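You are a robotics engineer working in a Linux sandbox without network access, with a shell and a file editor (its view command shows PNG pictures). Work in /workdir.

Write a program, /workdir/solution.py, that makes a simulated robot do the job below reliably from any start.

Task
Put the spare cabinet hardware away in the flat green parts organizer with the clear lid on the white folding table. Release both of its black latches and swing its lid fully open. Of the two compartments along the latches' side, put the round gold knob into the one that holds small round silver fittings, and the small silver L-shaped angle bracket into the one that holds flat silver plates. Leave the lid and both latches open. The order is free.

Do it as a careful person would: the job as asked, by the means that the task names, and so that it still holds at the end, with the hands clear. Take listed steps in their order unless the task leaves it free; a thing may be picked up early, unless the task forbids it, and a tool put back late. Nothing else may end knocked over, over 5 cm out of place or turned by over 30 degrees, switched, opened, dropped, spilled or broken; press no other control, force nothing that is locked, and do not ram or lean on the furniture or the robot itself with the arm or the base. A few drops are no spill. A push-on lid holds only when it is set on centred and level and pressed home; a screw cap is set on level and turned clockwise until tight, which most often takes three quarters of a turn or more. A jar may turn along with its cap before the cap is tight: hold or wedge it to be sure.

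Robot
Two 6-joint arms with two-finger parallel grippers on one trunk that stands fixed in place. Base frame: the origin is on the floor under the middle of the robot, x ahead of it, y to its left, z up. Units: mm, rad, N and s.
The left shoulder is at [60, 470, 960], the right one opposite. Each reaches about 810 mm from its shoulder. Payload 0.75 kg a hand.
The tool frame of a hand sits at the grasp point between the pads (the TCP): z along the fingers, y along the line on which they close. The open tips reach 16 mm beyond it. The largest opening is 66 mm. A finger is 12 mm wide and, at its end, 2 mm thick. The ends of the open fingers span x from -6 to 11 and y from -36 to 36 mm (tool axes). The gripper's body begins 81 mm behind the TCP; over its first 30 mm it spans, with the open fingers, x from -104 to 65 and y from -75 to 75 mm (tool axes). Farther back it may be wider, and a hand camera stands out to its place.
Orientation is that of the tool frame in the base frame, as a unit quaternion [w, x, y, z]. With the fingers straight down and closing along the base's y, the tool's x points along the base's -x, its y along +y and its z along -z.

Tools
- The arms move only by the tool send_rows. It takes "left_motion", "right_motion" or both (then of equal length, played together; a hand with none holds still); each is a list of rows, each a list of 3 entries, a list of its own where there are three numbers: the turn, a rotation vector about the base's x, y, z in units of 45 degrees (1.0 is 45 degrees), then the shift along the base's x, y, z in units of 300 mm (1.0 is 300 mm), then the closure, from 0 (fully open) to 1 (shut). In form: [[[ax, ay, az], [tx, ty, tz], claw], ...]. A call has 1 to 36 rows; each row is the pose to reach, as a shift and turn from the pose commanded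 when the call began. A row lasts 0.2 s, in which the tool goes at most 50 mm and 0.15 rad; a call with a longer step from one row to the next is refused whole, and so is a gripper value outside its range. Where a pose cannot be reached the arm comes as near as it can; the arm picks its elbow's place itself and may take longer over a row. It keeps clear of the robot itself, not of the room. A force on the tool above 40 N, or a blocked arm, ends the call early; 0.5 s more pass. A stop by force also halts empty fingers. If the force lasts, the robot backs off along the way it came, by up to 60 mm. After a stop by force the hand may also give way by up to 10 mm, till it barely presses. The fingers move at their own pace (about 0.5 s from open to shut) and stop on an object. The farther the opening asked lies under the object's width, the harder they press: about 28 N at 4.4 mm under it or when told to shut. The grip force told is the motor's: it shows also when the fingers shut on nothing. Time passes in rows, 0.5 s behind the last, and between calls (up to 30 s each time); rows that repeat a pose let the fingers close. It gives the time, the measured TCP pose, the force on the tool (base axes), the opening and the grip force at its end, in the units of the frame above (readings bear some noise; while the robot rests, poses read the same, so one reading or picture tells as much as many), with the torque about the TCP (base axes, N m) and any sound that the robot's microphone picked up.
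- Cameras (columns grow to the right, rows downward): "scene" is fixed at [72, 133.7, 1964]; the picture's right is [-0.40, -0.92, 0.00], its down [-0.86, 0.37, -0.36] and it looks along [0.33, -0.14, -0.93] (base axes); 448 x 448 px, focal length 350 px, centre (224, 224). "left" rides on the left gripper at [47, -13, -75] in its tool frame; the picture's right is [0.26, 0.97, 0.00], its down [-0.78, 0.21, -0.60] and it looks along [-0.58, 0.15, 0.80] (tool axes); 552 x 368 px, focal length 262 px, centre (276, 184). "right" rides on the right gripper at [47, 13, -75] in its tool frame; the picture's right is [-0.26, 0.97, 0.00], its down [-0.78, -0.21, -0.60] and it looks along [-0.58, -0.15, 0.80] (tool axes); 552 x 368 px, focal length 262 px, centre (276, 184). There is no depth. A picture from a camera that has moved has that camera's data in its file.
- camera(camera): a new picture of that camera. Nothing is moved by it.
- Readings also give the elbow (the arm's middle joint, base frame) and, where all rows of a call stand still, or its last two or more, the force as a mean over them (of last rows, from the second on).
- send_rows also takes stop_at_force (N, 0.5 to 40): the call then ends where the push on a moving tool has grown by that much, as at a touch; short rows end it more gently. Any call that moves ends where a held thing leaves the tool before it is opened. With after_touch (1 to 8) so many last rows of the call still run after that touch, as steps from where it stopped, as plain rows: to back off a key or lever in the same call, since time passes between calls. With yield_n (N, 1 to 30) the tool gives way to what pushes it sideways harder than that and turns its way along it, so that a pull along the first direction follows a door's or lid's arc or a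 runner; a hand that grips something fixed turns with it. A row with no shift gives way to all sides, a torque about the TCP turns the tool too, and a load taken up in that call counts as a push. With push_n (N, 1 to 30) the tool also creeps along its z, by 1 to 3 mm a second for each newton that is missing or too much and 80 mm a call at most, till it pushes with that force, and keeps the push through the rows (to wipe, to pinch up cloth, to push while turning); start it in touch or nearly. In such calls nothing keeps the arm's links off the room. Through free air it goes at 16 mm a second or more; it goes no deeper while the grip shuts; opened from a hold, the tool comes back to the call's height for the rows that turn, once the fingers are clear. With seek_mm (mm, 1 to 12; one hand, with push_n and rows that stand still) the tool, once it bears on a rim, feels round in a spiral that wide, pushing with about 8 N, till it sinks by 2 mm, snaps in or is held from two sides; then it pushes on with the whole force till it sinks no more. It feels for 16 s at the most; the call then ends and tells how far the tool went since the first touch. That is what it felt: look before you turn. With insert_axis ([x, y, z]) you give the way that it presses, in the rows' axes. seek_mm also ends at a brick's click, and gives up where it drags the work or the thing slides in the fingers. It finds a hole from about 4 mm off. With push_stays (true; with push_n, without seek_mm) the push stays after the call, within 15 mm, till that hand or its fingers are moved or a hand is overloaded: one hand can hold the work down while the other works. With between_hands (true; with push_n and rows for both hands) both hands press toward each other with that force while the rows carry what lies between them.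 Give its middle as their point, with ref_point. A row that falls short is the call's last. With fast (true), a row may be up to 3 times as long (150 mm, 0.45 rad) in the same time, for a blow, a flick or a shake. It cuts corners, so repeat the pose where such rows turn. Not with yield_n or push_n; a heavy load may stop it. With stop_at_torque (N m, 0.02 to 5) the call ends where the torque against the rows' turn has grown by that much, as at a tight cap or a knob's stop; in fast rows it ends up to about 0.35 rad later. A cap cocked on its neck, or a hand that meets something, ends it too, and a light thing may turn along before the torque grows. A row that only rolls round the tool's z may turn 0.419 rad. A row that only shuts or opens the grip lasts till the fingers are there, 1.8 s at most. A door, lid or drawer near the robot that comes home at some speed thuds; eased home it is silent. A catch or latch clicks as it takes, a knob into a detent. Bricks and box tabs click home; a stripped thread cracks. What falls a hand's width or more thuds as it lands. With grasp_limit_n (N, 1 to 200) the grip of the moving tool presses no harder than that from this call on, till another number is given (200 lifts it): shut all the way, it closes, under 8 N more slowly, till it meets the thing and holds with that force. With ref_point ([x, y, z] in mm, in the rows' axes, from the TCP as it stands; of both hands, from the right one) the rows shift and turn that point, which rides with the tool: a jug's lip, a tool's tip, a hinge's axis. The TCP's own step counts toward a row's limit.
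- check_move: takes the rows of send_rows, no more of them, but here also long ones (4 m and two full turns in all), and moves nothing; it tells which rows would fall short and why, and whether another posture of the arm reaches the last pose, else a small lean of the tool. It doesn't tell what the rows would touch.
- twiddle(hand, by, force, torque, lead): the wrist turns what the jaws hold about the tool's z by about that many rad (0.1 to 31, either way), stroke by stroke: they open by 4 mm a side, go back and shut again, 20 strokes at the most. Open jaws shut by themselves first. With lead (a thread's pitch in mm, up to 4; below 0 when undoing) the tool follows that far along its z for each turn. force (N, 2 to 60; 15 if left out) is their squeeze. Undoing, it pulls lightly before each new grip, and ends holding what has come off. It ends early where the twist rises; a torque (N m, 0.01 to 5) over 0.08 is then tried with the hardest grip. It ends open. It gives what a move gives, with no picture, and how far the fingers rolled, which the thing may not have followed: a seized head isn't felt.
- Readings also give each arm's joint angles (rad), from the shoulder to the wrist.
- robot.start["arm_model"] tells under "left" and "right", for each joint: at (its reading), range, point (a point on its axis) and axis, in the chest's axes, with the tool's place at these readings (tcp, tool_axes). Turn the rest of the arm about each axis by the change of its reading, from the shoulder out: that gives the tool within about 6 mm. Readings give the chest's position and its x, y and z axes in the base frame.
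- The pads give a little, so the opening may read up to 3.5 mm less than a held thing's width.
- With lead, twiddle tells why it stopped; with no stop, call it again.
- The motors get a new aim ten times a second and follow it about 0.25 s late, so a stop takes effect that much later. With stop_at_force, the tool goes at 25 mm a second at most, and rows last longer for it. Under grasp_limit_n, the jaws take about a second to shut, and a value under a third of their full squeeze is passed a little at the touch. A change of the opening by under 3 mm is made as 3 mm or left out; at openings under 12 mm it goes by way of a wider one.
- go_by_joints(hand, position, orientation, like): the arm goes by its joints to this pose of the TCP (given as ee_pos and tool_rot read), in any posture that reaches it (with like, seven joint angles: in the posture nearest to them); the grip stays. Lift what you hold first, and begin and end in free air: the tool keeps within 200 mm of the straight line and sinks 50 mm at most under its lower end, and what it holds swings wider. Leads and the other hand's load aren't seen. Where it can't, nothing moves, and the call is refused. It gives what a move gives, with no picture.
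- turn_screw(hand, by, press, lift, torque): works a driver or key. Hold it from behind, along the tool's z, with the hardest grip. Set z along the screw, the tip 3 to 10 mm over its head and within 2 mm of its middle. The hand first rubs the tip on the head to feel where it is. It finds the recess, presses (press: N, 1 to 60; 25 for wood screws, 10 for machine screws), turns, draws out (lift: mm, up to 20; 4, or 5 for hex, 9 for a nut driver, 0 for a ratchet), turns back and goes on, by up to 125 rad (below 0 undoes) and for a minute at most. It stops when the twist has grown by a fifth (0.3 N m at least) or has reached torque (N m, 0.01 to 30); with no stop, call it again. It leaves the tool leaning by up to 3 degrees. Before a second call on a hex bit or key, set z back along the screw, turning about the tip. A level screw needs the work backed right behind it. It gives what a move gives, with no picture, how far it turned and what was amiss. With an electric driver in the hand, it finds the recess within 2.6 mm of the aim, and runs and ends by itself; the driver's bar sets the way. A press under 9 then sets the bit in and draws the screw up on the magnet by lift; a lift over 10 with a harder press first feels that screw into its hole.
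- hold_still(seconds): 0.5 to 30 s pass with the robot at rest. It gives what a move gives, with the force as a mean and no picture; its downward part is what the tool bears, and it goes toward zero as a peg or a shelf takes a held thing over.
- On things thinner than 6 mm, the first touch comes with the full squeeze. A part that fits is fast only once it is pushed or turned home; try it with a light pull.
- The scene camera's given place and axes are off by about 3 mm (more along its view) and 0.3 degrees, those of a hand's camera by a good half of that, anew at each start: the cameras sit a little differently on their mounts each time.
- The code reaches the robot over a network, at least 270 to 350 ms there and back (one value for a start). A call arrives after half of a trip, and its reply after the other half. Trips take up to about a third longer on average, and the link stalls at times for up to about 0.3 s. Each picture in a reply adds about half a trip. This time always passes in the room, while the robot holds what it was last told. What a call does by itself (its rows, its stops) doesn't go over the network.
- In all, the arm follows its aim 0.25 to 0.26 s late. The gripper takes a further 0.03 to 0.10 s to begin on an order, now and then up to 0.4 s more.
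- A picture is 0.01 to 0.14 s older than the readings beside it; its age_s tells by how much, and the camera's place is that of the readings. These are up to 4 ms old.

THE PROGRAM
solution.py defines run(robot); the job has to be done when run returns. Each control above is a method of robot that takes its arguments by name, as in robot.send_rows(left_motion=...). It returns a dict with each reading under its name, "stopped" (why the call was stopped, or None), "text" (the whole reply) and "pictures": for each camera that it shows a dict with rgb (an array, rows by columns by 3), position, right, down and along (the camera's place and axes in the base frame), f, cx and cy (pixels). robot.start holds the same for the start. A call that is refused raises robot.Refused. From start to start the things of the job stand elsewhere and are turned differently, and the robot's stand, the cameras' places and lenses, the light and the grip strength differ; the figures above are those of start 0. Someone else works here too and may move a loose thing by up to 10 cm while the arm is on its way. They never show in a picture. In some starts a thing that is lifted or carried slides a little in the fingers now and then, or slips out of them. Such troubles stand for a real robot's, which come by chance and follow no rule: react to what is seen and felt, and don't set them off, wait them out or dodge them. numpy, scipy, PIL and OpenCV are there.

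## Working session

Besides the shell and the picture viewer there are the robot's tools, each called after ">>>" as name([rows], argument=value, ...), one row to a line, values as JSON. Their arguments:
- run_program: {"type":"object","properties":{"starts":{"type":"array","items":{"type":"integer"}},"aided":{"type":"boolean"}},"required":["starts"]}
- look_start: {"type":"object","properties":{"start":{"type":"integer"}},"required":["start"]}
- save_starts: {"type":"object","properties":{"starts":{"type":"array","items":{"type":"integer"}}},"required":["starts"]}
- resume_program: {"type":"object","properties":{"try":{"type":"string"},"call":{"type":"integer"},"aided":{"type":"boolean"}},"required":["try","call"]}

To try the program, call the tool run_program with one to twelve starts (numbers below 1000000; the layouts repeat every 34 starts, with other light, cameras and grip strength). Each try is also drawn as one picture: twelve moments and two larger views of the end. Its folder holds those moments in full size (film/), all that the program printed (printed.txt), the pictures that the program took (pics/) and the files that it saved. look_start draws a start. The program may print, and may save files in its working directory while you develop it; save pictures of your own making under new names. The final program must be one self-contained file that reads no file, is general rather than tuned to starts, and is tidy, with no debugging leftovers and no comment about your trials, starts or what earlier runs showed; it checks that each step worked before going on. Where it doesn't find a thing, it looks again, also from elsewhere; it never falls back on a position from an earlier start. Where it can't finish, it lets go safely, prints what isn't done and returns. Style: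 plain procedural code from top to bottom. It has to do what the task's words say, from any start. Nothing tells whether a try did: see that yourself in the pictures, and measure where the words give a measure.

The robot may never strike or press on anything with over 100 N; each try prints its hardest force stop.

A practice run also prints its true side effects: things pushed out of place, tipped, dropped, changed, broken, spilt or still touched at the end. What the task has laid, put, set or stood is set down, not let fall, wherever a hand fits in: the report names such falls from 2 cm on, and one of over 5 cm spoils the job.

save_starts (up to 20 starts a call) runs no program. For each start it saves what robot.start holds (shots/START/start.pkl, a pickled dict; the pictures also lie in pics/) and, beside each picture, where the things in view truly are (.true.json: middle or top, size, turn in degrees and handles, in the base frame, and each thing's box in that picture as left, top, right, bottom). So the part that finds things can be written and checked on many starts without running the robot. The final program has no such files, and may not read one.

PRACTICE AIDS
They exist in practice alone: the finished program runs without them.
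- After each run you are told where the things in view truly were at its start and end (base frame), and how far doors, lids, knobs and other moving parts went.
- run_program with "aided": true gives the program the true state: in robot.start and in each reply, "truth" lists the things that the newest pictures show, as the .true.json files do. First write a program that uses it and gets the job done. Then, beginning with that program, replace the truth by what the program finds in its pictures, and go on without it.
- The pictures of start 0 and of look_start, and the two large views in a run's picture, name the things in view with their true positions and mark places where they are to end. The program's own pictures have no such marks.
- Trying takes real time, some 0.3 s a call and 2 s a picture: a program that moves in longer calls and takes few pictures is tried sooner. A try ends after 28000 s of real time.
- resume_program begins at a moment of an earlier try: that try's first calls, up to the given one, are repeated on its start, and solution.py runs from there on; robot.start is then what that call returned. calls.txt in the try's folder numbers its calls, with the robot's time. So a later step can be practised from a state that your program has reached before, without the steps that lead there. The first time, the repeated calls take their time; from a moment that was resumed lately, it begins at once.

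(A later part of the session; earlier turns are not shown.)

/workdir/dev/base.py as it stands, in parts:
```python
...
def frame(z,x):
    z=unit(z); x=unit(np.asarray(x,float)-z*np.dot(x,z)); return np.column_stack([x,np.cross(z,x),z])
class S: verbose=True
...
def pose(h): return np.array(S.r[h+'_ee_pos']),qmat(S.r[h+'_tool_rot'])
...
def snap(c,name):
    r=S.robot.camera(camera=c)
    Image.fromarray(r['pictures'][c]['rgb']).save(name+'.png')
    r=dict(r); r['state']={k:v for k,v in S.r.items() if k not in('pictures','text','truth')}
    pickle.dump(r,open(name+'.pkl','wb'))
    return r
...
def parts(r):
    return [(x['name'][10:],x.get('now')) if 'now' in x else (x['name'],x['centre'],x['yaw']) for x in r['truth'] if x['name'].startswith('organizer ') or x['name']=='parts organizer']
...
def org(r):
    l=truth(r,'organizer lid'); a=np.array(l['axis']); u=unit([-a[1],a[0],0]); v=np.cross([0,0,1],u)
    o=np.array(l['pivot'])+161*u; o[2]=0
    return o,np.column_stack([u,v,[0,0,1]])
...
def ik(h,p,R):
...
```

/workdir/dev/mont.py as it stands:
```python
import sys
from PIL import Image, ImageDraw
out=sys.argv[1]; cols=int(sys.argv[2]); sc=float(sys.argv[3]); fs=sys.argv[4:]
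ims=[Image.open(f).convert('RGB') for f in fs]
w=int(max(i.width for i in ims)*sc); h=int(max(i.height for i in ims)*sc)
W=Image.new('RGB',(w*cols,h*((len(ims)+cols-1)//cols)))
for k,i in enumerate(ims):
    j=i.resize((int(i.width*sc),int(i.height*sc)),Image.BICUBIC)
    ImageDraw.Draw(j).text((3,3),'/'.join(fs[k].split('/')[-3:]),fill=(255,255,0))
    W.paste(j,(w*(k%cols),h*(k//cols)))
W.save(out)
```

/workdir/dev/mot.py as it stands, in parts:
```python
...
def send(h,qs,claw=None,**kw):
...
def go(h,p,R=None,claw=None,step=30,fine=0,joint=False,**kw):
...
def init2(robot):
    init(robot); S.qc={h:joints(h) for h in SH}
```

>>> run_program(starts=[1], aided=true)

```text
start 1: the program ran to its end; ended at 36 s after 21 calls; force stops 0; side effects: organizer lid is still touched; picture: runs/010_start1/film.png
truly, at the start (base frame, mm): organizer left latch middle [467.0, 89.0, 957.0], turned to 0.0 degrees (shut 0.0, open 60.0); organizer right latch middle [337.0, 79.0, 957.0], turned to 0.0 degrees (shut 0.0, open 60.0); organizer lid middle [414.0, -73.0, 970.0], turned to -0.0 degrees (shut 0.0, open 105.0); brass cabinet knob middle [405.0, 222.0, 893.0], turned 88.0 degrees; organizer's front right compartment top [351.0, -3.0, 884.0], turned -174.0 degrees; angle bracket middle [339.0, 206.0, 900.0], turned -102.0 degrees; green parts cup middle [370.0, 460.0, 935.0], turned -90.0 degrees; impact driver middle [430.0, -300.0, 1018.0], turned 10.0 degrees; cam fitting middle [355.0, 475.0, 890.0], turned -95.0 degrees; cam fitting middle [354.0, 446.0, 890.0], turned -88.0 degrees; twist drill bit middle [350.0, -470.0, 884.0], turned -90.0 degrees; cam fitting middle [385.0, 475.0, 890.0], turned -93.0 degrees; cam fitting middle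 [386.0, 444.0, 890.0], turned -93.0 degrees; impact driver chuck middle [509.0, -286.0, 1071.0], turned to 0.0 degrees (shut 0.0, open 360.0); carpenter pencil middle [367.0, 380.0, 883.0], turned 0.0 degrees; lid middle [600.0, -490.0, 1120.0], turned -90.0 degrees
truly, at the end (base frame, mm): organizer left latch middle [458.0, 93.0, 957.0], turned to 0.0 degrees (shut 0.0, open 60.0); organizer right latch middle [329.0, 79.0, 957.0], turned to 0.0 degrees (shut 0.0, open 60.0); organizer lid middle [411.0, -71.0, 970.0], turned to -0.0 degrees (shut 0.0, open 105.0); angle bracket middle [339.0, 206.0, 900.0], turned -102.0 degrees; fluted dowel middle [383.0, -124.0, 889.0], turned -170.0 degrees; fluted dowel middle [336.0, -129.0, 889.0], turned -177.0 degrees; fluted dowel middle [389.0, -185.0, 889.0], turned -169.0 degrees; parts organizer middle [410.0, -68.0, 916.0], turned -174.0 degrees; fluted dowel middle [343.0, -189.0, 889.0], turned -176.0 degrees; cam fitting middle [375.0, -31.0, 890.0], turned -179.0 degrees; cam fitting middle [326.0, -36.0, 890.0], turned -174.0 degrees; door damper middle [479.0, -114.0, 891.0], turned -171.0 degrees; door damper middle [484.0, -177.0, 891.0], turned -173.0 degrees; hinge mounting plate middle [442.0, -27.0, 889.0], turned -177.0 degrees; impact driver middle [430.0, -300.0, 1018.0], turned 10.0 degrees; cam fitting middle [323.0, 26.0, 890.0], turned -177.0 degrees
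truly, parts that move: organizer left latch turns from 0 (shut) to 60 (open) degrees: 0 at the start, 0 to 0 on the way, 0 at the end; organizer right latch turns from 0 (shut) to 60 (open) degrees: 0 at the start, 0 to 0.1 on the way, 0 at the end; organizer lid turns from 0 (shut) to 105 (open) degrees: -0 at the start, -0 to -0 on the way, -0 at the end; impact driver chuck turns from 0 (shut) to 360 (open) degrees: 0 at the start, 0 to 0 on the way, 0 at the end
left to [338.  96. 992.] err [-1.8  1.  -3.7] [-2.  -1.  -1.1] F [-1.1, 1.8, -10.0] w 55.9
left to [339.  83. 976.] err [ 4.2  3.  11.4] [ 5.9  1.6 10.9] F [-0.6, 16.1, 26.4] w 55.1
40.3 23.2
2 [346.4  85.8 984.8] [-1.8, 9.6, 14.8] 40.3 [4.9, -0.8, 22.1] [372.3, -140.9, 990.4] 
4 [345.4  91.2 974. ] [6.6, 2.2, 11.1] 39.6 [3.6, -1.0, 21.0] [372.2, -140.5, 990.4] [('left latch', 0.0), ('right latch', -0.0), ('lid', -0.0), ('parts organizer', [416.0, -75.0, 916.0], -176.0)]
6 [340.9  93.4 966.8] [3.8, 1.1, 7.8] 23.3 [3.0, -1.1, 21.1] [371.2, -138.8, 990.4] 
8 [337.6  97.3 963.5] [2.1, -3.6, 6.7] 22.9 [2.6, 1.5, 22.3] [369.7, -136.8, 990.6] [('left latch', 0.0), ('right latch', 0.1), ('lid', -0.0), ('parts organizer', [413.0, -71.0, 916.0], -175.0)]
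stopped in row 1 (left hand): the held thing left the tool; the commanded pose is now the measured one
10 [333.2 107.9 950.5] [-2.8, 2.5, -1.7] 0.0 [2.2, 3.1, 23.3] [368.6, -135.2, 990.4] 
left to [ 336.  122. 1040.] err [ 0.4 -2.3  9.6] F [-2.0, -0.3, -10.0] w 58.8
[('left latch', 0.0), ('right latch', 0.0), ('lid', -0.0), ('parts organizer', [410.0, -68.0, 916.0], -174.0)]
```

```bash
cd /workdir; d=runs/010_start1; python3 dev/mont.py dev/m.png 3 1.1 $d/p0.png $d/p4.png $d/p8.png
```

```text
(no output)
```

View /workdir/dev/m.png

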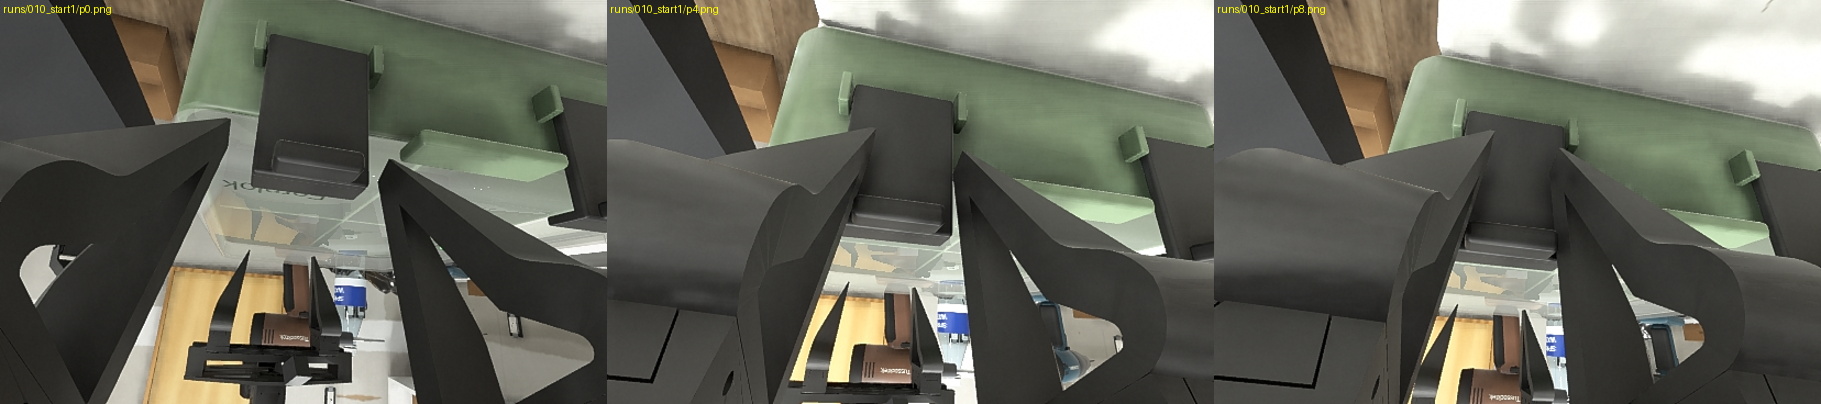

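```bash
cd /workdir; cat dev/base.py dev/mot.py > solution.py; cat >> solution.py <<'E'
def run(robot):
    init2(robot)
    o,Ro=org(robot.start); u,v,z=Ro.T
    W=lambda *p:o+Ro@np.array(p,float)
    Rr=frame([0,0,-1],u)
    S.verbose=False
    go('right',[260,-300,1200],frame([0.3,0.3,-1],[-1,1,0]),joint=True)
    go('right',W(-60,50,1100),Rr,joint=True)
    go('right',W(-60,50,995),Rr)
    send('right',[S.qc['right']]*8,push_n=18,push_stays=True)
    vv=65;R=frame(-z-0.15*u,v); T=lambda uu,zz:W(uu,vv,zz)-15*R[:,2]+33*R[:,1]
    go('left',T(132,1010),R,claw=0,joint=True)
    S.verbose=True
    go('left',T(132,985),R,step=10,fine=1)
    go('left',T(132,969),R,step=5); snap('left','p0')
    p0,R0=S.cmd['left']; w=p0-200*R0[:,2]; z0=(p0+15*R0[:,2]-33*R0[:,1])[2]
    for a in (3,6,8,10,12,14,16,18,20,22,24,26,28):
        R1=Rot.from_rotvec(-v*np.radians(a)).as_matrix()@R0
        p=w+200*R1[:,2]; p[2]+=z0-(p+15*R1[:,2]-33*R1[:,1])[2]
        send('left',[ik('left',p,R1)])
        a1,b1=pose('left')
        print(a,Ro.T@(a1+15*b1[:,2]-33*b1[:,1]-o),S.r['left_force'],S.r['left_width'],S.r['right_force'],S.r['right_ee_pos'],parts(snap('left','p%d'%a)) if a%4==0 else '')
        if S.r['stopped']: break
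    go('left',pose('left')[0]+[0,0,50],step=10)
    print(parts(snap('left','p99')))
E
```

```text
(no output)
```

>>> run_program(starts=[1], aided=true)

```text
start 1: the program ran to its end; ended at 40 s after 30 calls; force stops 0; side effects: organizer lid is still touched; picture: runs/011_start1/film.png
truly, at the start (base frame, mm): organizer left latch middle [467.0, 89.0, 957.0], turned to 0.0 degrees (shut 0.0, open 60.0); organizer right latch middle [337.0, 79.0, 957.0], turned to 0.0 degrees (shut 0.0, open 60.0); organizer lid middle [414.0, -73.0, 970.0], turned to -0.0 degrees (shut 0.0, open 105.0); brass cabinet knob middle [405.0, 222.0, 893.0], turned 88.0 degrees; organizer's front right compartment top [351.0, -3.0, 884.0], turned -174.0 degrees; angle bracket middle [339.0, 206.0, 900.0], turned -102.0 degrees; green parts cup middle [370.0, 460.0, 935.0], turned -90.0 degrees; impact driver middle [430.0, -300.0, 1018.0], turned 10.0 degrees; cam fitting middle [355.0, 475.0, 890.0], turned -95.0 degrees; cam fitting middle [354.0, 446.0, 890.0], turned -88.0 degrees; twist drill bit middle [350.0, -470.0, 884.0], turned -90.0 degrees; cam fitting middle [385.0, 475.0, 890.0], turned -93.0 degrees; cam fitting middle [386.0, 444.0, 890.0], turned -93.0 degrees; impact driver chuck middle [509.0, -286.0, 1071.0], turned to 0.0 degrees (shut 0.0, open 360.0); carpenter pencil middle [367.0, 380.0, 883.0], turned 0.0 degrees; lid middle [600.0, -490.0, 1120.0], turned -90.0 degrees
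truly, at the end (base frame, mm): organizer left latch middle [459.0, 111.0, 957.0], turned to 0.0 degrees (shut 0.0, open 60.0); organizer right latch middle [328.0, 131.0, 941.0], turned to 59.6 degrees (shut 0.0, open 60.0); organizer lid middle [403.0, -51.0, 970.0], turned to -0.0 degrees (shut 0.0, open 105.0); brass cabinet knob middle [405.0, 222.0, 893.0], turned 88.0 degrees; organizer's front right compartment top [342.0, 20.0, 884.0], turned -175.0 degrees; angle bracket middle [339.0, 206.0, 900.0], turned -102.0 degrees; organizer's front left compartment top [456.0, 27.0, 884.0], turned -175.0 degrees; fluted dowel middle [372.0, -98.0, 889.0], turned -173.0 degrees; fluted dowel middle [376.0, -161.0, 889.0], turned -172.0 degrees; fluted dowel middle [325.0, -101.0, 889.0], turned 180.0 degrees; fluted dowel middle [329.0, -163.0, 889.0], turned -179.0 degrees; parts organizer middle [403.0, -48.0, 916.0], turned -177.0 degrees; door damper middle [468.0, -93.0, 891.0], turned -174.0 degrees; door damper middle [471.0, -157.0, 891.0], turned -175.0 degrees; cam fitting middle [368.0, -3.0, 890.0], turned 178.0 degrees; cam fitting middle [320.0, -6.0, 890.0], turned -178.0 degrees
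truly, parts that move: organizer left latch turns from 0 (shut) to 60 (open) degrees: 0 at the start, 0 to 0 on the way, 0 at the end; organizer right latch turns from 0 (shut) to 60 (open) degrees: 0 at the start, 0 to 60 on the way, 59.6 at the end; organizer lid turns from 0 (shut) to 105 (open) degrees: -0 at the start, -0 to -0 on the way, -0 at the end; impact driver chuck turns from 0 (shut) to 360 (open) degrees: 0 at the start, 0 to 0 on the way, 0 at the end
left to [338.  89. 995.] err [-1.4 -0.  -3.8] [ 0.4  0.4 -0.7] F [-11.1, 13.6, -5.7] w 65.9
left to [338.  89. 979.] err [ 0.7 -0.2  8.4] F [7.6, -5.5, 21.3] w 65.1
3 [133.19  64.39 977.51] [3.5, -8.0, 10.3] 65.9 [1.8, 3.6, 24.0] [369.2, -136.6, 990.5] 
6 [143.83  66.15 977.64] [1.5, -6.4, 10.9] 65.9 [2.8, 3.0, 24.7] [368.8, -135.5, 990.5] 
8 [150.36  67.68 977.24] [-1.4, -4.0, 6.3] 66.2 [2.0, 3.9, 23.5] [368.7, -134.6, 990.3] [('left latch', 0.0), ('right latch', 0.1), ('lid', -0.0), ('parts organizer', [413.0, -68.0, 916.0], -176.0)]
10 [155.09  69.72 977.19] [2.8, -13.8, 9.3] 66.2 [0.6, 5.0, 20.7] [367.0, -130.9, 990.5] 
12 [159.69  71.92 977.11] [-1.2, -7.5, 3.3] 66.2 [4.2, 11.3, 24.7] [364.9, -126.6, 990.4] [('left latch', 0.0), ('right latch', 0.2), ('lid', -0.0), ('parts organizer', [409.0, -59.0, 916.0], -175.0)]
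14 [166.4   73.89 976.92] [-4.8, -8.9, 4.3] 66.2 [1.3, 16.8, 23.6] [360.8, -122.1, 990.6] 
16 [168.13  73.94 976.87] [7.2, -27.7, 10.8] 66.2 [2.5, 17.9, 24.6] [360.5, -120.6, 990.6] [('left latch', 0.0), ('right latch', 0.3), ('lid', -0.0), ('parts organizer', [405.0, -52.0, 916.0], -176.0)]
18 [176.74  74.78 976.73] [2.1, -18.7, 6.1] 66.2 [0.7, 17.6, 23.5] [356.4, -116.0, 990.7] 
20 [182.58  75.17 976.66] [5.8, -27.1, 8.9] 66.2 [0.1, 19.6, 25.1] [354.7, -114.5, 990.6] [('left latch', 0.0), ('right latch', 0.6), ('lid', -0.0), ('parts organizer', [399.0, -40.0, 916.0], -178.0)]
22 [211.37  67.32 965.53] [3.6, -5.2, 5.1] 65.9 [-1.5, 13.4, 26.9] [358.3, -118.9, 990.4] 
24 [218.4   67.99 964.66] [1.8, -3.3, 3.0] 65.9 [-0.6, 15.0, 26.3] [358.3, -119.0, 990.4] [('left latch', 0.0), ('right latch', 47.3), ('lid', -0.0), ('parts organizer', [403.0, -45.0, 916.0], -178.0)]
26 [224.03  67.92 962.24] [3.9, -6.4, -2.2] 65.9 [-0.9, 15.7, 26.8] [358.3, -119.1, 990.4] 
28 [227.6   68.1  959.73] [5.8, -11.6, -3.3] 66.2 [0.0, 16.0, 26.2] [358.1, -119.1, 990.5] [('left latch', 0.0), ('right latch', 60.0), ('lid', -0.0), ('parts organizer', [403.0, -45.0, 916.0], -178.0)]
left to [ 329.  175. 1034.] err [3.1 1.6 2.2] F [-2.3, 2.2, -8.5] w 65.9
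[('left latch', 0.0), ('right latch', 59.6), ('lid', -0.0), ('parts organizer', [403.0, -48.0, 916.0], -177.0)]
```

```bash
cd /workdir; ls; ls dev runs; cat dev/base.py; cat dev/mot.py
```

```text
dev
pics
runs
shots
solution.py
start0
dev:
ba1.py
base.py
kin.py
m.png
m2.png
mont.py
mot.py
sheet0.png
sheet1.png
sheet2.png
tab.py
z.png
z0.png
zoom.py

runs:
003_start1
004_start1
005_start1
006_start1
007_start1
008_start1
009_start1
010_start1
011_start1
import numpy as np, cv2, pickle
from scipy.spatial.transform import Rotation as Rot
from PIL import Image
np.set_printoptions(precision=2, suppress=True, linewidth=160)
def qmat(q): return Rot.from_quat([q[1],q[2],q[3],q[0]]).as_matrix()
def unit(v):
    v=np.asarray(v,float); return v/np.linalg.norm(v)
def frame(z,x):
    z=unit(z); x=unit(np.asarray(x,float)-z*np.dot(x,z)); return np.column_stack([x,np.cross(z,x),z])
class S: verbose=True
def init(robot):
    S.robot=robot; S.r=robot.start; S.cmd={}; S.claw={'left':0.,'right':0.}; S.log=[]
    for h in('left','right'):
        S.cmd[h]=(np.array(S.r[h+'_ee_pos']),qmat(S.r[h+'_tool_rot']))
def pose(h): return np.array(S.r[h+'_ee_pos']),qmat(S.r[h+'_tool_rot'])
def move(h,p,R=None,claw=None,step=45,**kw):
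    p0,R0=S.cmd[h]; p=np.array(p,float)
    if R is None: R=R0
    if claw is None: claw=S.claw[h]
    rv=Rot.from_matrix(R@R0.T).as_rotvec(); d=p-p0
    n=int(max(1,np.ceil(np.linalg.norm(d)/step),np.ceil(np.linalg.norm(rv)/0.14)))
    rows=[[list(rv*k/n/(np.pi/4)),list(d*k/n/300),float(claw)] for k in range(1,n+1)]
    if ik(h,p,R) is None: print('UNREACHABLE',p); return
    qb=joints(h)
    S.r=S.robot.send_rows(**{h+'_motion':rows},**kw)
    S.cmd[h]=(p,R); S.claw[h]=claw
    if S.r['stopped']: S.cmd[h]=pose(h)
    a,b=pose(h)
    S.log.append((h,qb,ik(h,p,R),joints(h),S.r[h+'_force'],a,b)); pickle.dump(S.log,open('log.pkl','wb'))
    if not S.r['text'].startswith('t:'): print(S.r['text'].split('t: ')[0])
    if S.verbose: print(h,'to',p.round(),'err',(a-p).round(1),'F',S.r[h+'_force'],'w',S.r[h+'_width'],S.r['stopped'] or '')
    return S.r
def snap(c,name):
    r=S.robot.camera(camera=c)
    Image.fromarray(r['pictures'][c]['rgb']).save(name+'.png')
    r=dict(r); r['state']={k:v for k,v in S.r.items() if k not in('pictures','text','truth')}
    pickle.dump(r,open(name+'.pkl','wb'))
    return r
def truth(r,name):
    t=r['truth']
    if isinstance(t,dict): t=t['things']
    for x in t:
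        if x['name']==name: return x

def parts(r):
    return [(x['name'][10:],x.get('now')) if 'now' in x else (x['name'],x['centre'],x['yaw']) for x in r['truth'] if x['name'].startswith('organizer ') or x['name']=='parts organizer']
CAM={'left':np.array([[.26,.97,0],[-.78,.21,-.6],[-.58,.15,.8]]).T,'right':np.array([[-.26,.97,0],[-.78,-.21,-.6],[-.58,-.15,.8]]).T}
def org(r):
    l=truth(r,'organizer lid'); a=np.array(l['axis']); u=unit([-a[1],a[0],0]); v=np.cross([0,0,1],u)
    o=np.array(l['pivot'])+161*u; o[2]=0
    return o,np.column_stack([u,v,[0,0,1]])
SH={'left':np.array([60.,470,960]),'right':np.array([60.,-470,960])}
SG={'left':np.array([-1,1,1,-1,1,-1.]),'right':np.ones(6)}
LO=np.array([-3.054,-1.815,0.25,-3.054,-1.832,-3.054]); HI=np.array([3.054,1.2217,3.106,3.054,2.199,3.054])
L1=np.hypot(300,60); A1=np.arctan2(60,300); L2=300.; L3=200.
T0=np.array([[0,0,1.],[0,1,0],[-1,0,0]])
def rx(a): c,s=np.cos(a),np.sin(a); return np.array([[1,0,0],[0,c,-s],[0,s,c]])
def ry(a): c,s=np.cos(a),np.sin(a); return np.array([[c,0,s],[0,1,0],[-s,0,c]])
def rz(a): c,s=np.cos(a),np.sin(a); return np.array([[c,-s,0],[s,c,0],[0,0,1]])
def fk(h,q):
    A=rz(q[0]); e=SH[h]+A@ry(q[1]+A1)@[0,0,L1]; F=A@ry(q[1]+q[2]-np.pi/2); w=e+F[:,0]*L2
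    R=F@rx(q[3])@ry(q[4])@rx(q[5])@T0
    return w+R[:,2]*L3,R
def ik(h,p,R):
    w=p-L3*R[:,2]-SH[h]; r=np.hypot(w[0],w[1]); d=np.linalg.norm(w)
    c=(d*d-L1*L1-L2*L2)/(2*L1*L2)
    if abs(c)>1: return None
    b=np.arccos(c); a=np.arctan2(r,w[2])-np.arctan2(L2*np.sin(b),L1+L2*c)
    q=[np.arctan2(w[1],w[0]),a-A1,b+A1]
    M=(rz(q[0])@ry(q[1]+q[2]-np.pi/2)).T@R@T0.T
    q+=[np.arctan2(M[1,0],-M[2,0]),np.arccos(np.clip(M[0,0],-1,1)),np.arctan2(M[0,1],M[0,2])]
    q=np.array(q)
    return q if np.all(q>LO) and np.all(q<HI) else None
def joints(h): return np.delete(np.array(S.r[h+'_joint angles']),2)*SG[h]
def jac(h,q):
    p,R=fk(h,q); J=np.zeros((6,6))
    for i in range(6):
        d=np.zeros(6); d[i]=1e-5; a,b=fk(h,q+d); J[:3,i]=(a-p)/1e-5/1000; J[3:,i]=Rot.from_matrix(b@R.T).as_rotvec()/1e-5
    return J
BIAS=np.array([2,13,9,-4,-2,3])*1e-3; PLAY=np.array([4,18,15,4,8,6])*1e-3
def send(h,qs,claw=None,**kw):
    if claw is None: claw=S.claw[h]
    p0,R0=S.cmd[h]; rows=[]
    for q in qs:
        p,R=fk(h,q); rows.append([list(Rot.from_matrix(R@R0.T).as_rotvec()/(np.pi/4)),list((p-p0)/300),float(claw)])
    S.r=S.robot.send_rows(**{h+'_motion':rows},**kw); S.claw[h]=claw
    S.cmd[h]=(p,R); S.qc[h]=qs[-1]
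    if S.r['stopped']: S.cmd[h]=pose(h); S.qc[h]=joints(h); print(S.r['stopped'])
    if not S.r['text'].startswith('t:') and not S.r['stopped']: print(S.r['text'].split('t: ')[0])
    if 'sound' in S.r['text']: print([l for l in S.r['text'].split('\n') if 'sound' in l])
def follow(h,qs,claw=None,**kw):
    last=joints(h); off=S.qc[h]-last; out=[]
    for q in qs:
        d=q-last; m=np.abs(d)>0.002
        off=np.where(m,np.sign(d)*PLAY-BIAS,off); last=np.where(m,q,last); out.append(q+off)
    rows=[]; prev=S.qc[h]
    for q in out:
        (pa,Ra),(pb,Rb)=fk(h,prev),fk(h,q)
        n=int(max(np.linalg.norm(pb-pa)/44,Rot.from_matrix(Rb@Ra.T).magnitude()/0.135))+1
        rows+=[prev+(q-prev)*k/n for k in range(1,n+1)]; prev=q
    for i in range(0,len(rows),36):
        send(h,rows[i:i+36],claw,**kw)
        if S.r['stopped']: break
def line(h,p0,R0,p,R,step):
    rv=Rot.from_matrix(R@R0.T).as_rotvec(); n=int(max(np.linalg.norm(p-p0)/step,np.linalg.norm(rv)/0.11))+1
    return [ik(h,p0+(p-p0)*k/n,Rot.from_rotvec(rv*k/n).as_matrix()@R0) for k in range(1,n+1)]
def go(h,p,R=None,claw=None,step=30,fine=0,joint=False,**kw):
    p=np.array(p,float); p0,R0=fk(h,joints(h))
    if R is None: R=R0
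    q=ik(h,p,R)
    qs=list(np.linspace(joints(h),q,12)[1:]) if joint else line(h,p0,R0,p,R,step)
    if any(x is None for x in qs): print('UNREACHABLE',p); return
    follow(h,qs,claw,**kw); es=[pose(h)[0]-p]
    for k in range(fine):
        if np.linalg.norm(es[-1])<1.2: break
        e=q-joints(h); off=S.qc[h]-joints(h)+BIAS
        same=np.sign(e)*off>0.4*PLAY
        send(h,[S.qc[h]+np.where(np.abs(e)<0.0015,0,np.where(same,e,e+np.sign(e)*0.8*PLAY-off))])
        es.append(pose(h)[0]-p)
    if S.verbose: print(h,'to',p.round(),'err',*[e.round(1) for e in es],'F',S.r[h+'_force'],'w',S.r[h+'_width'])
def init2(robot):
    init(robot); S.qc={h:joints(h) for h in SH}
```

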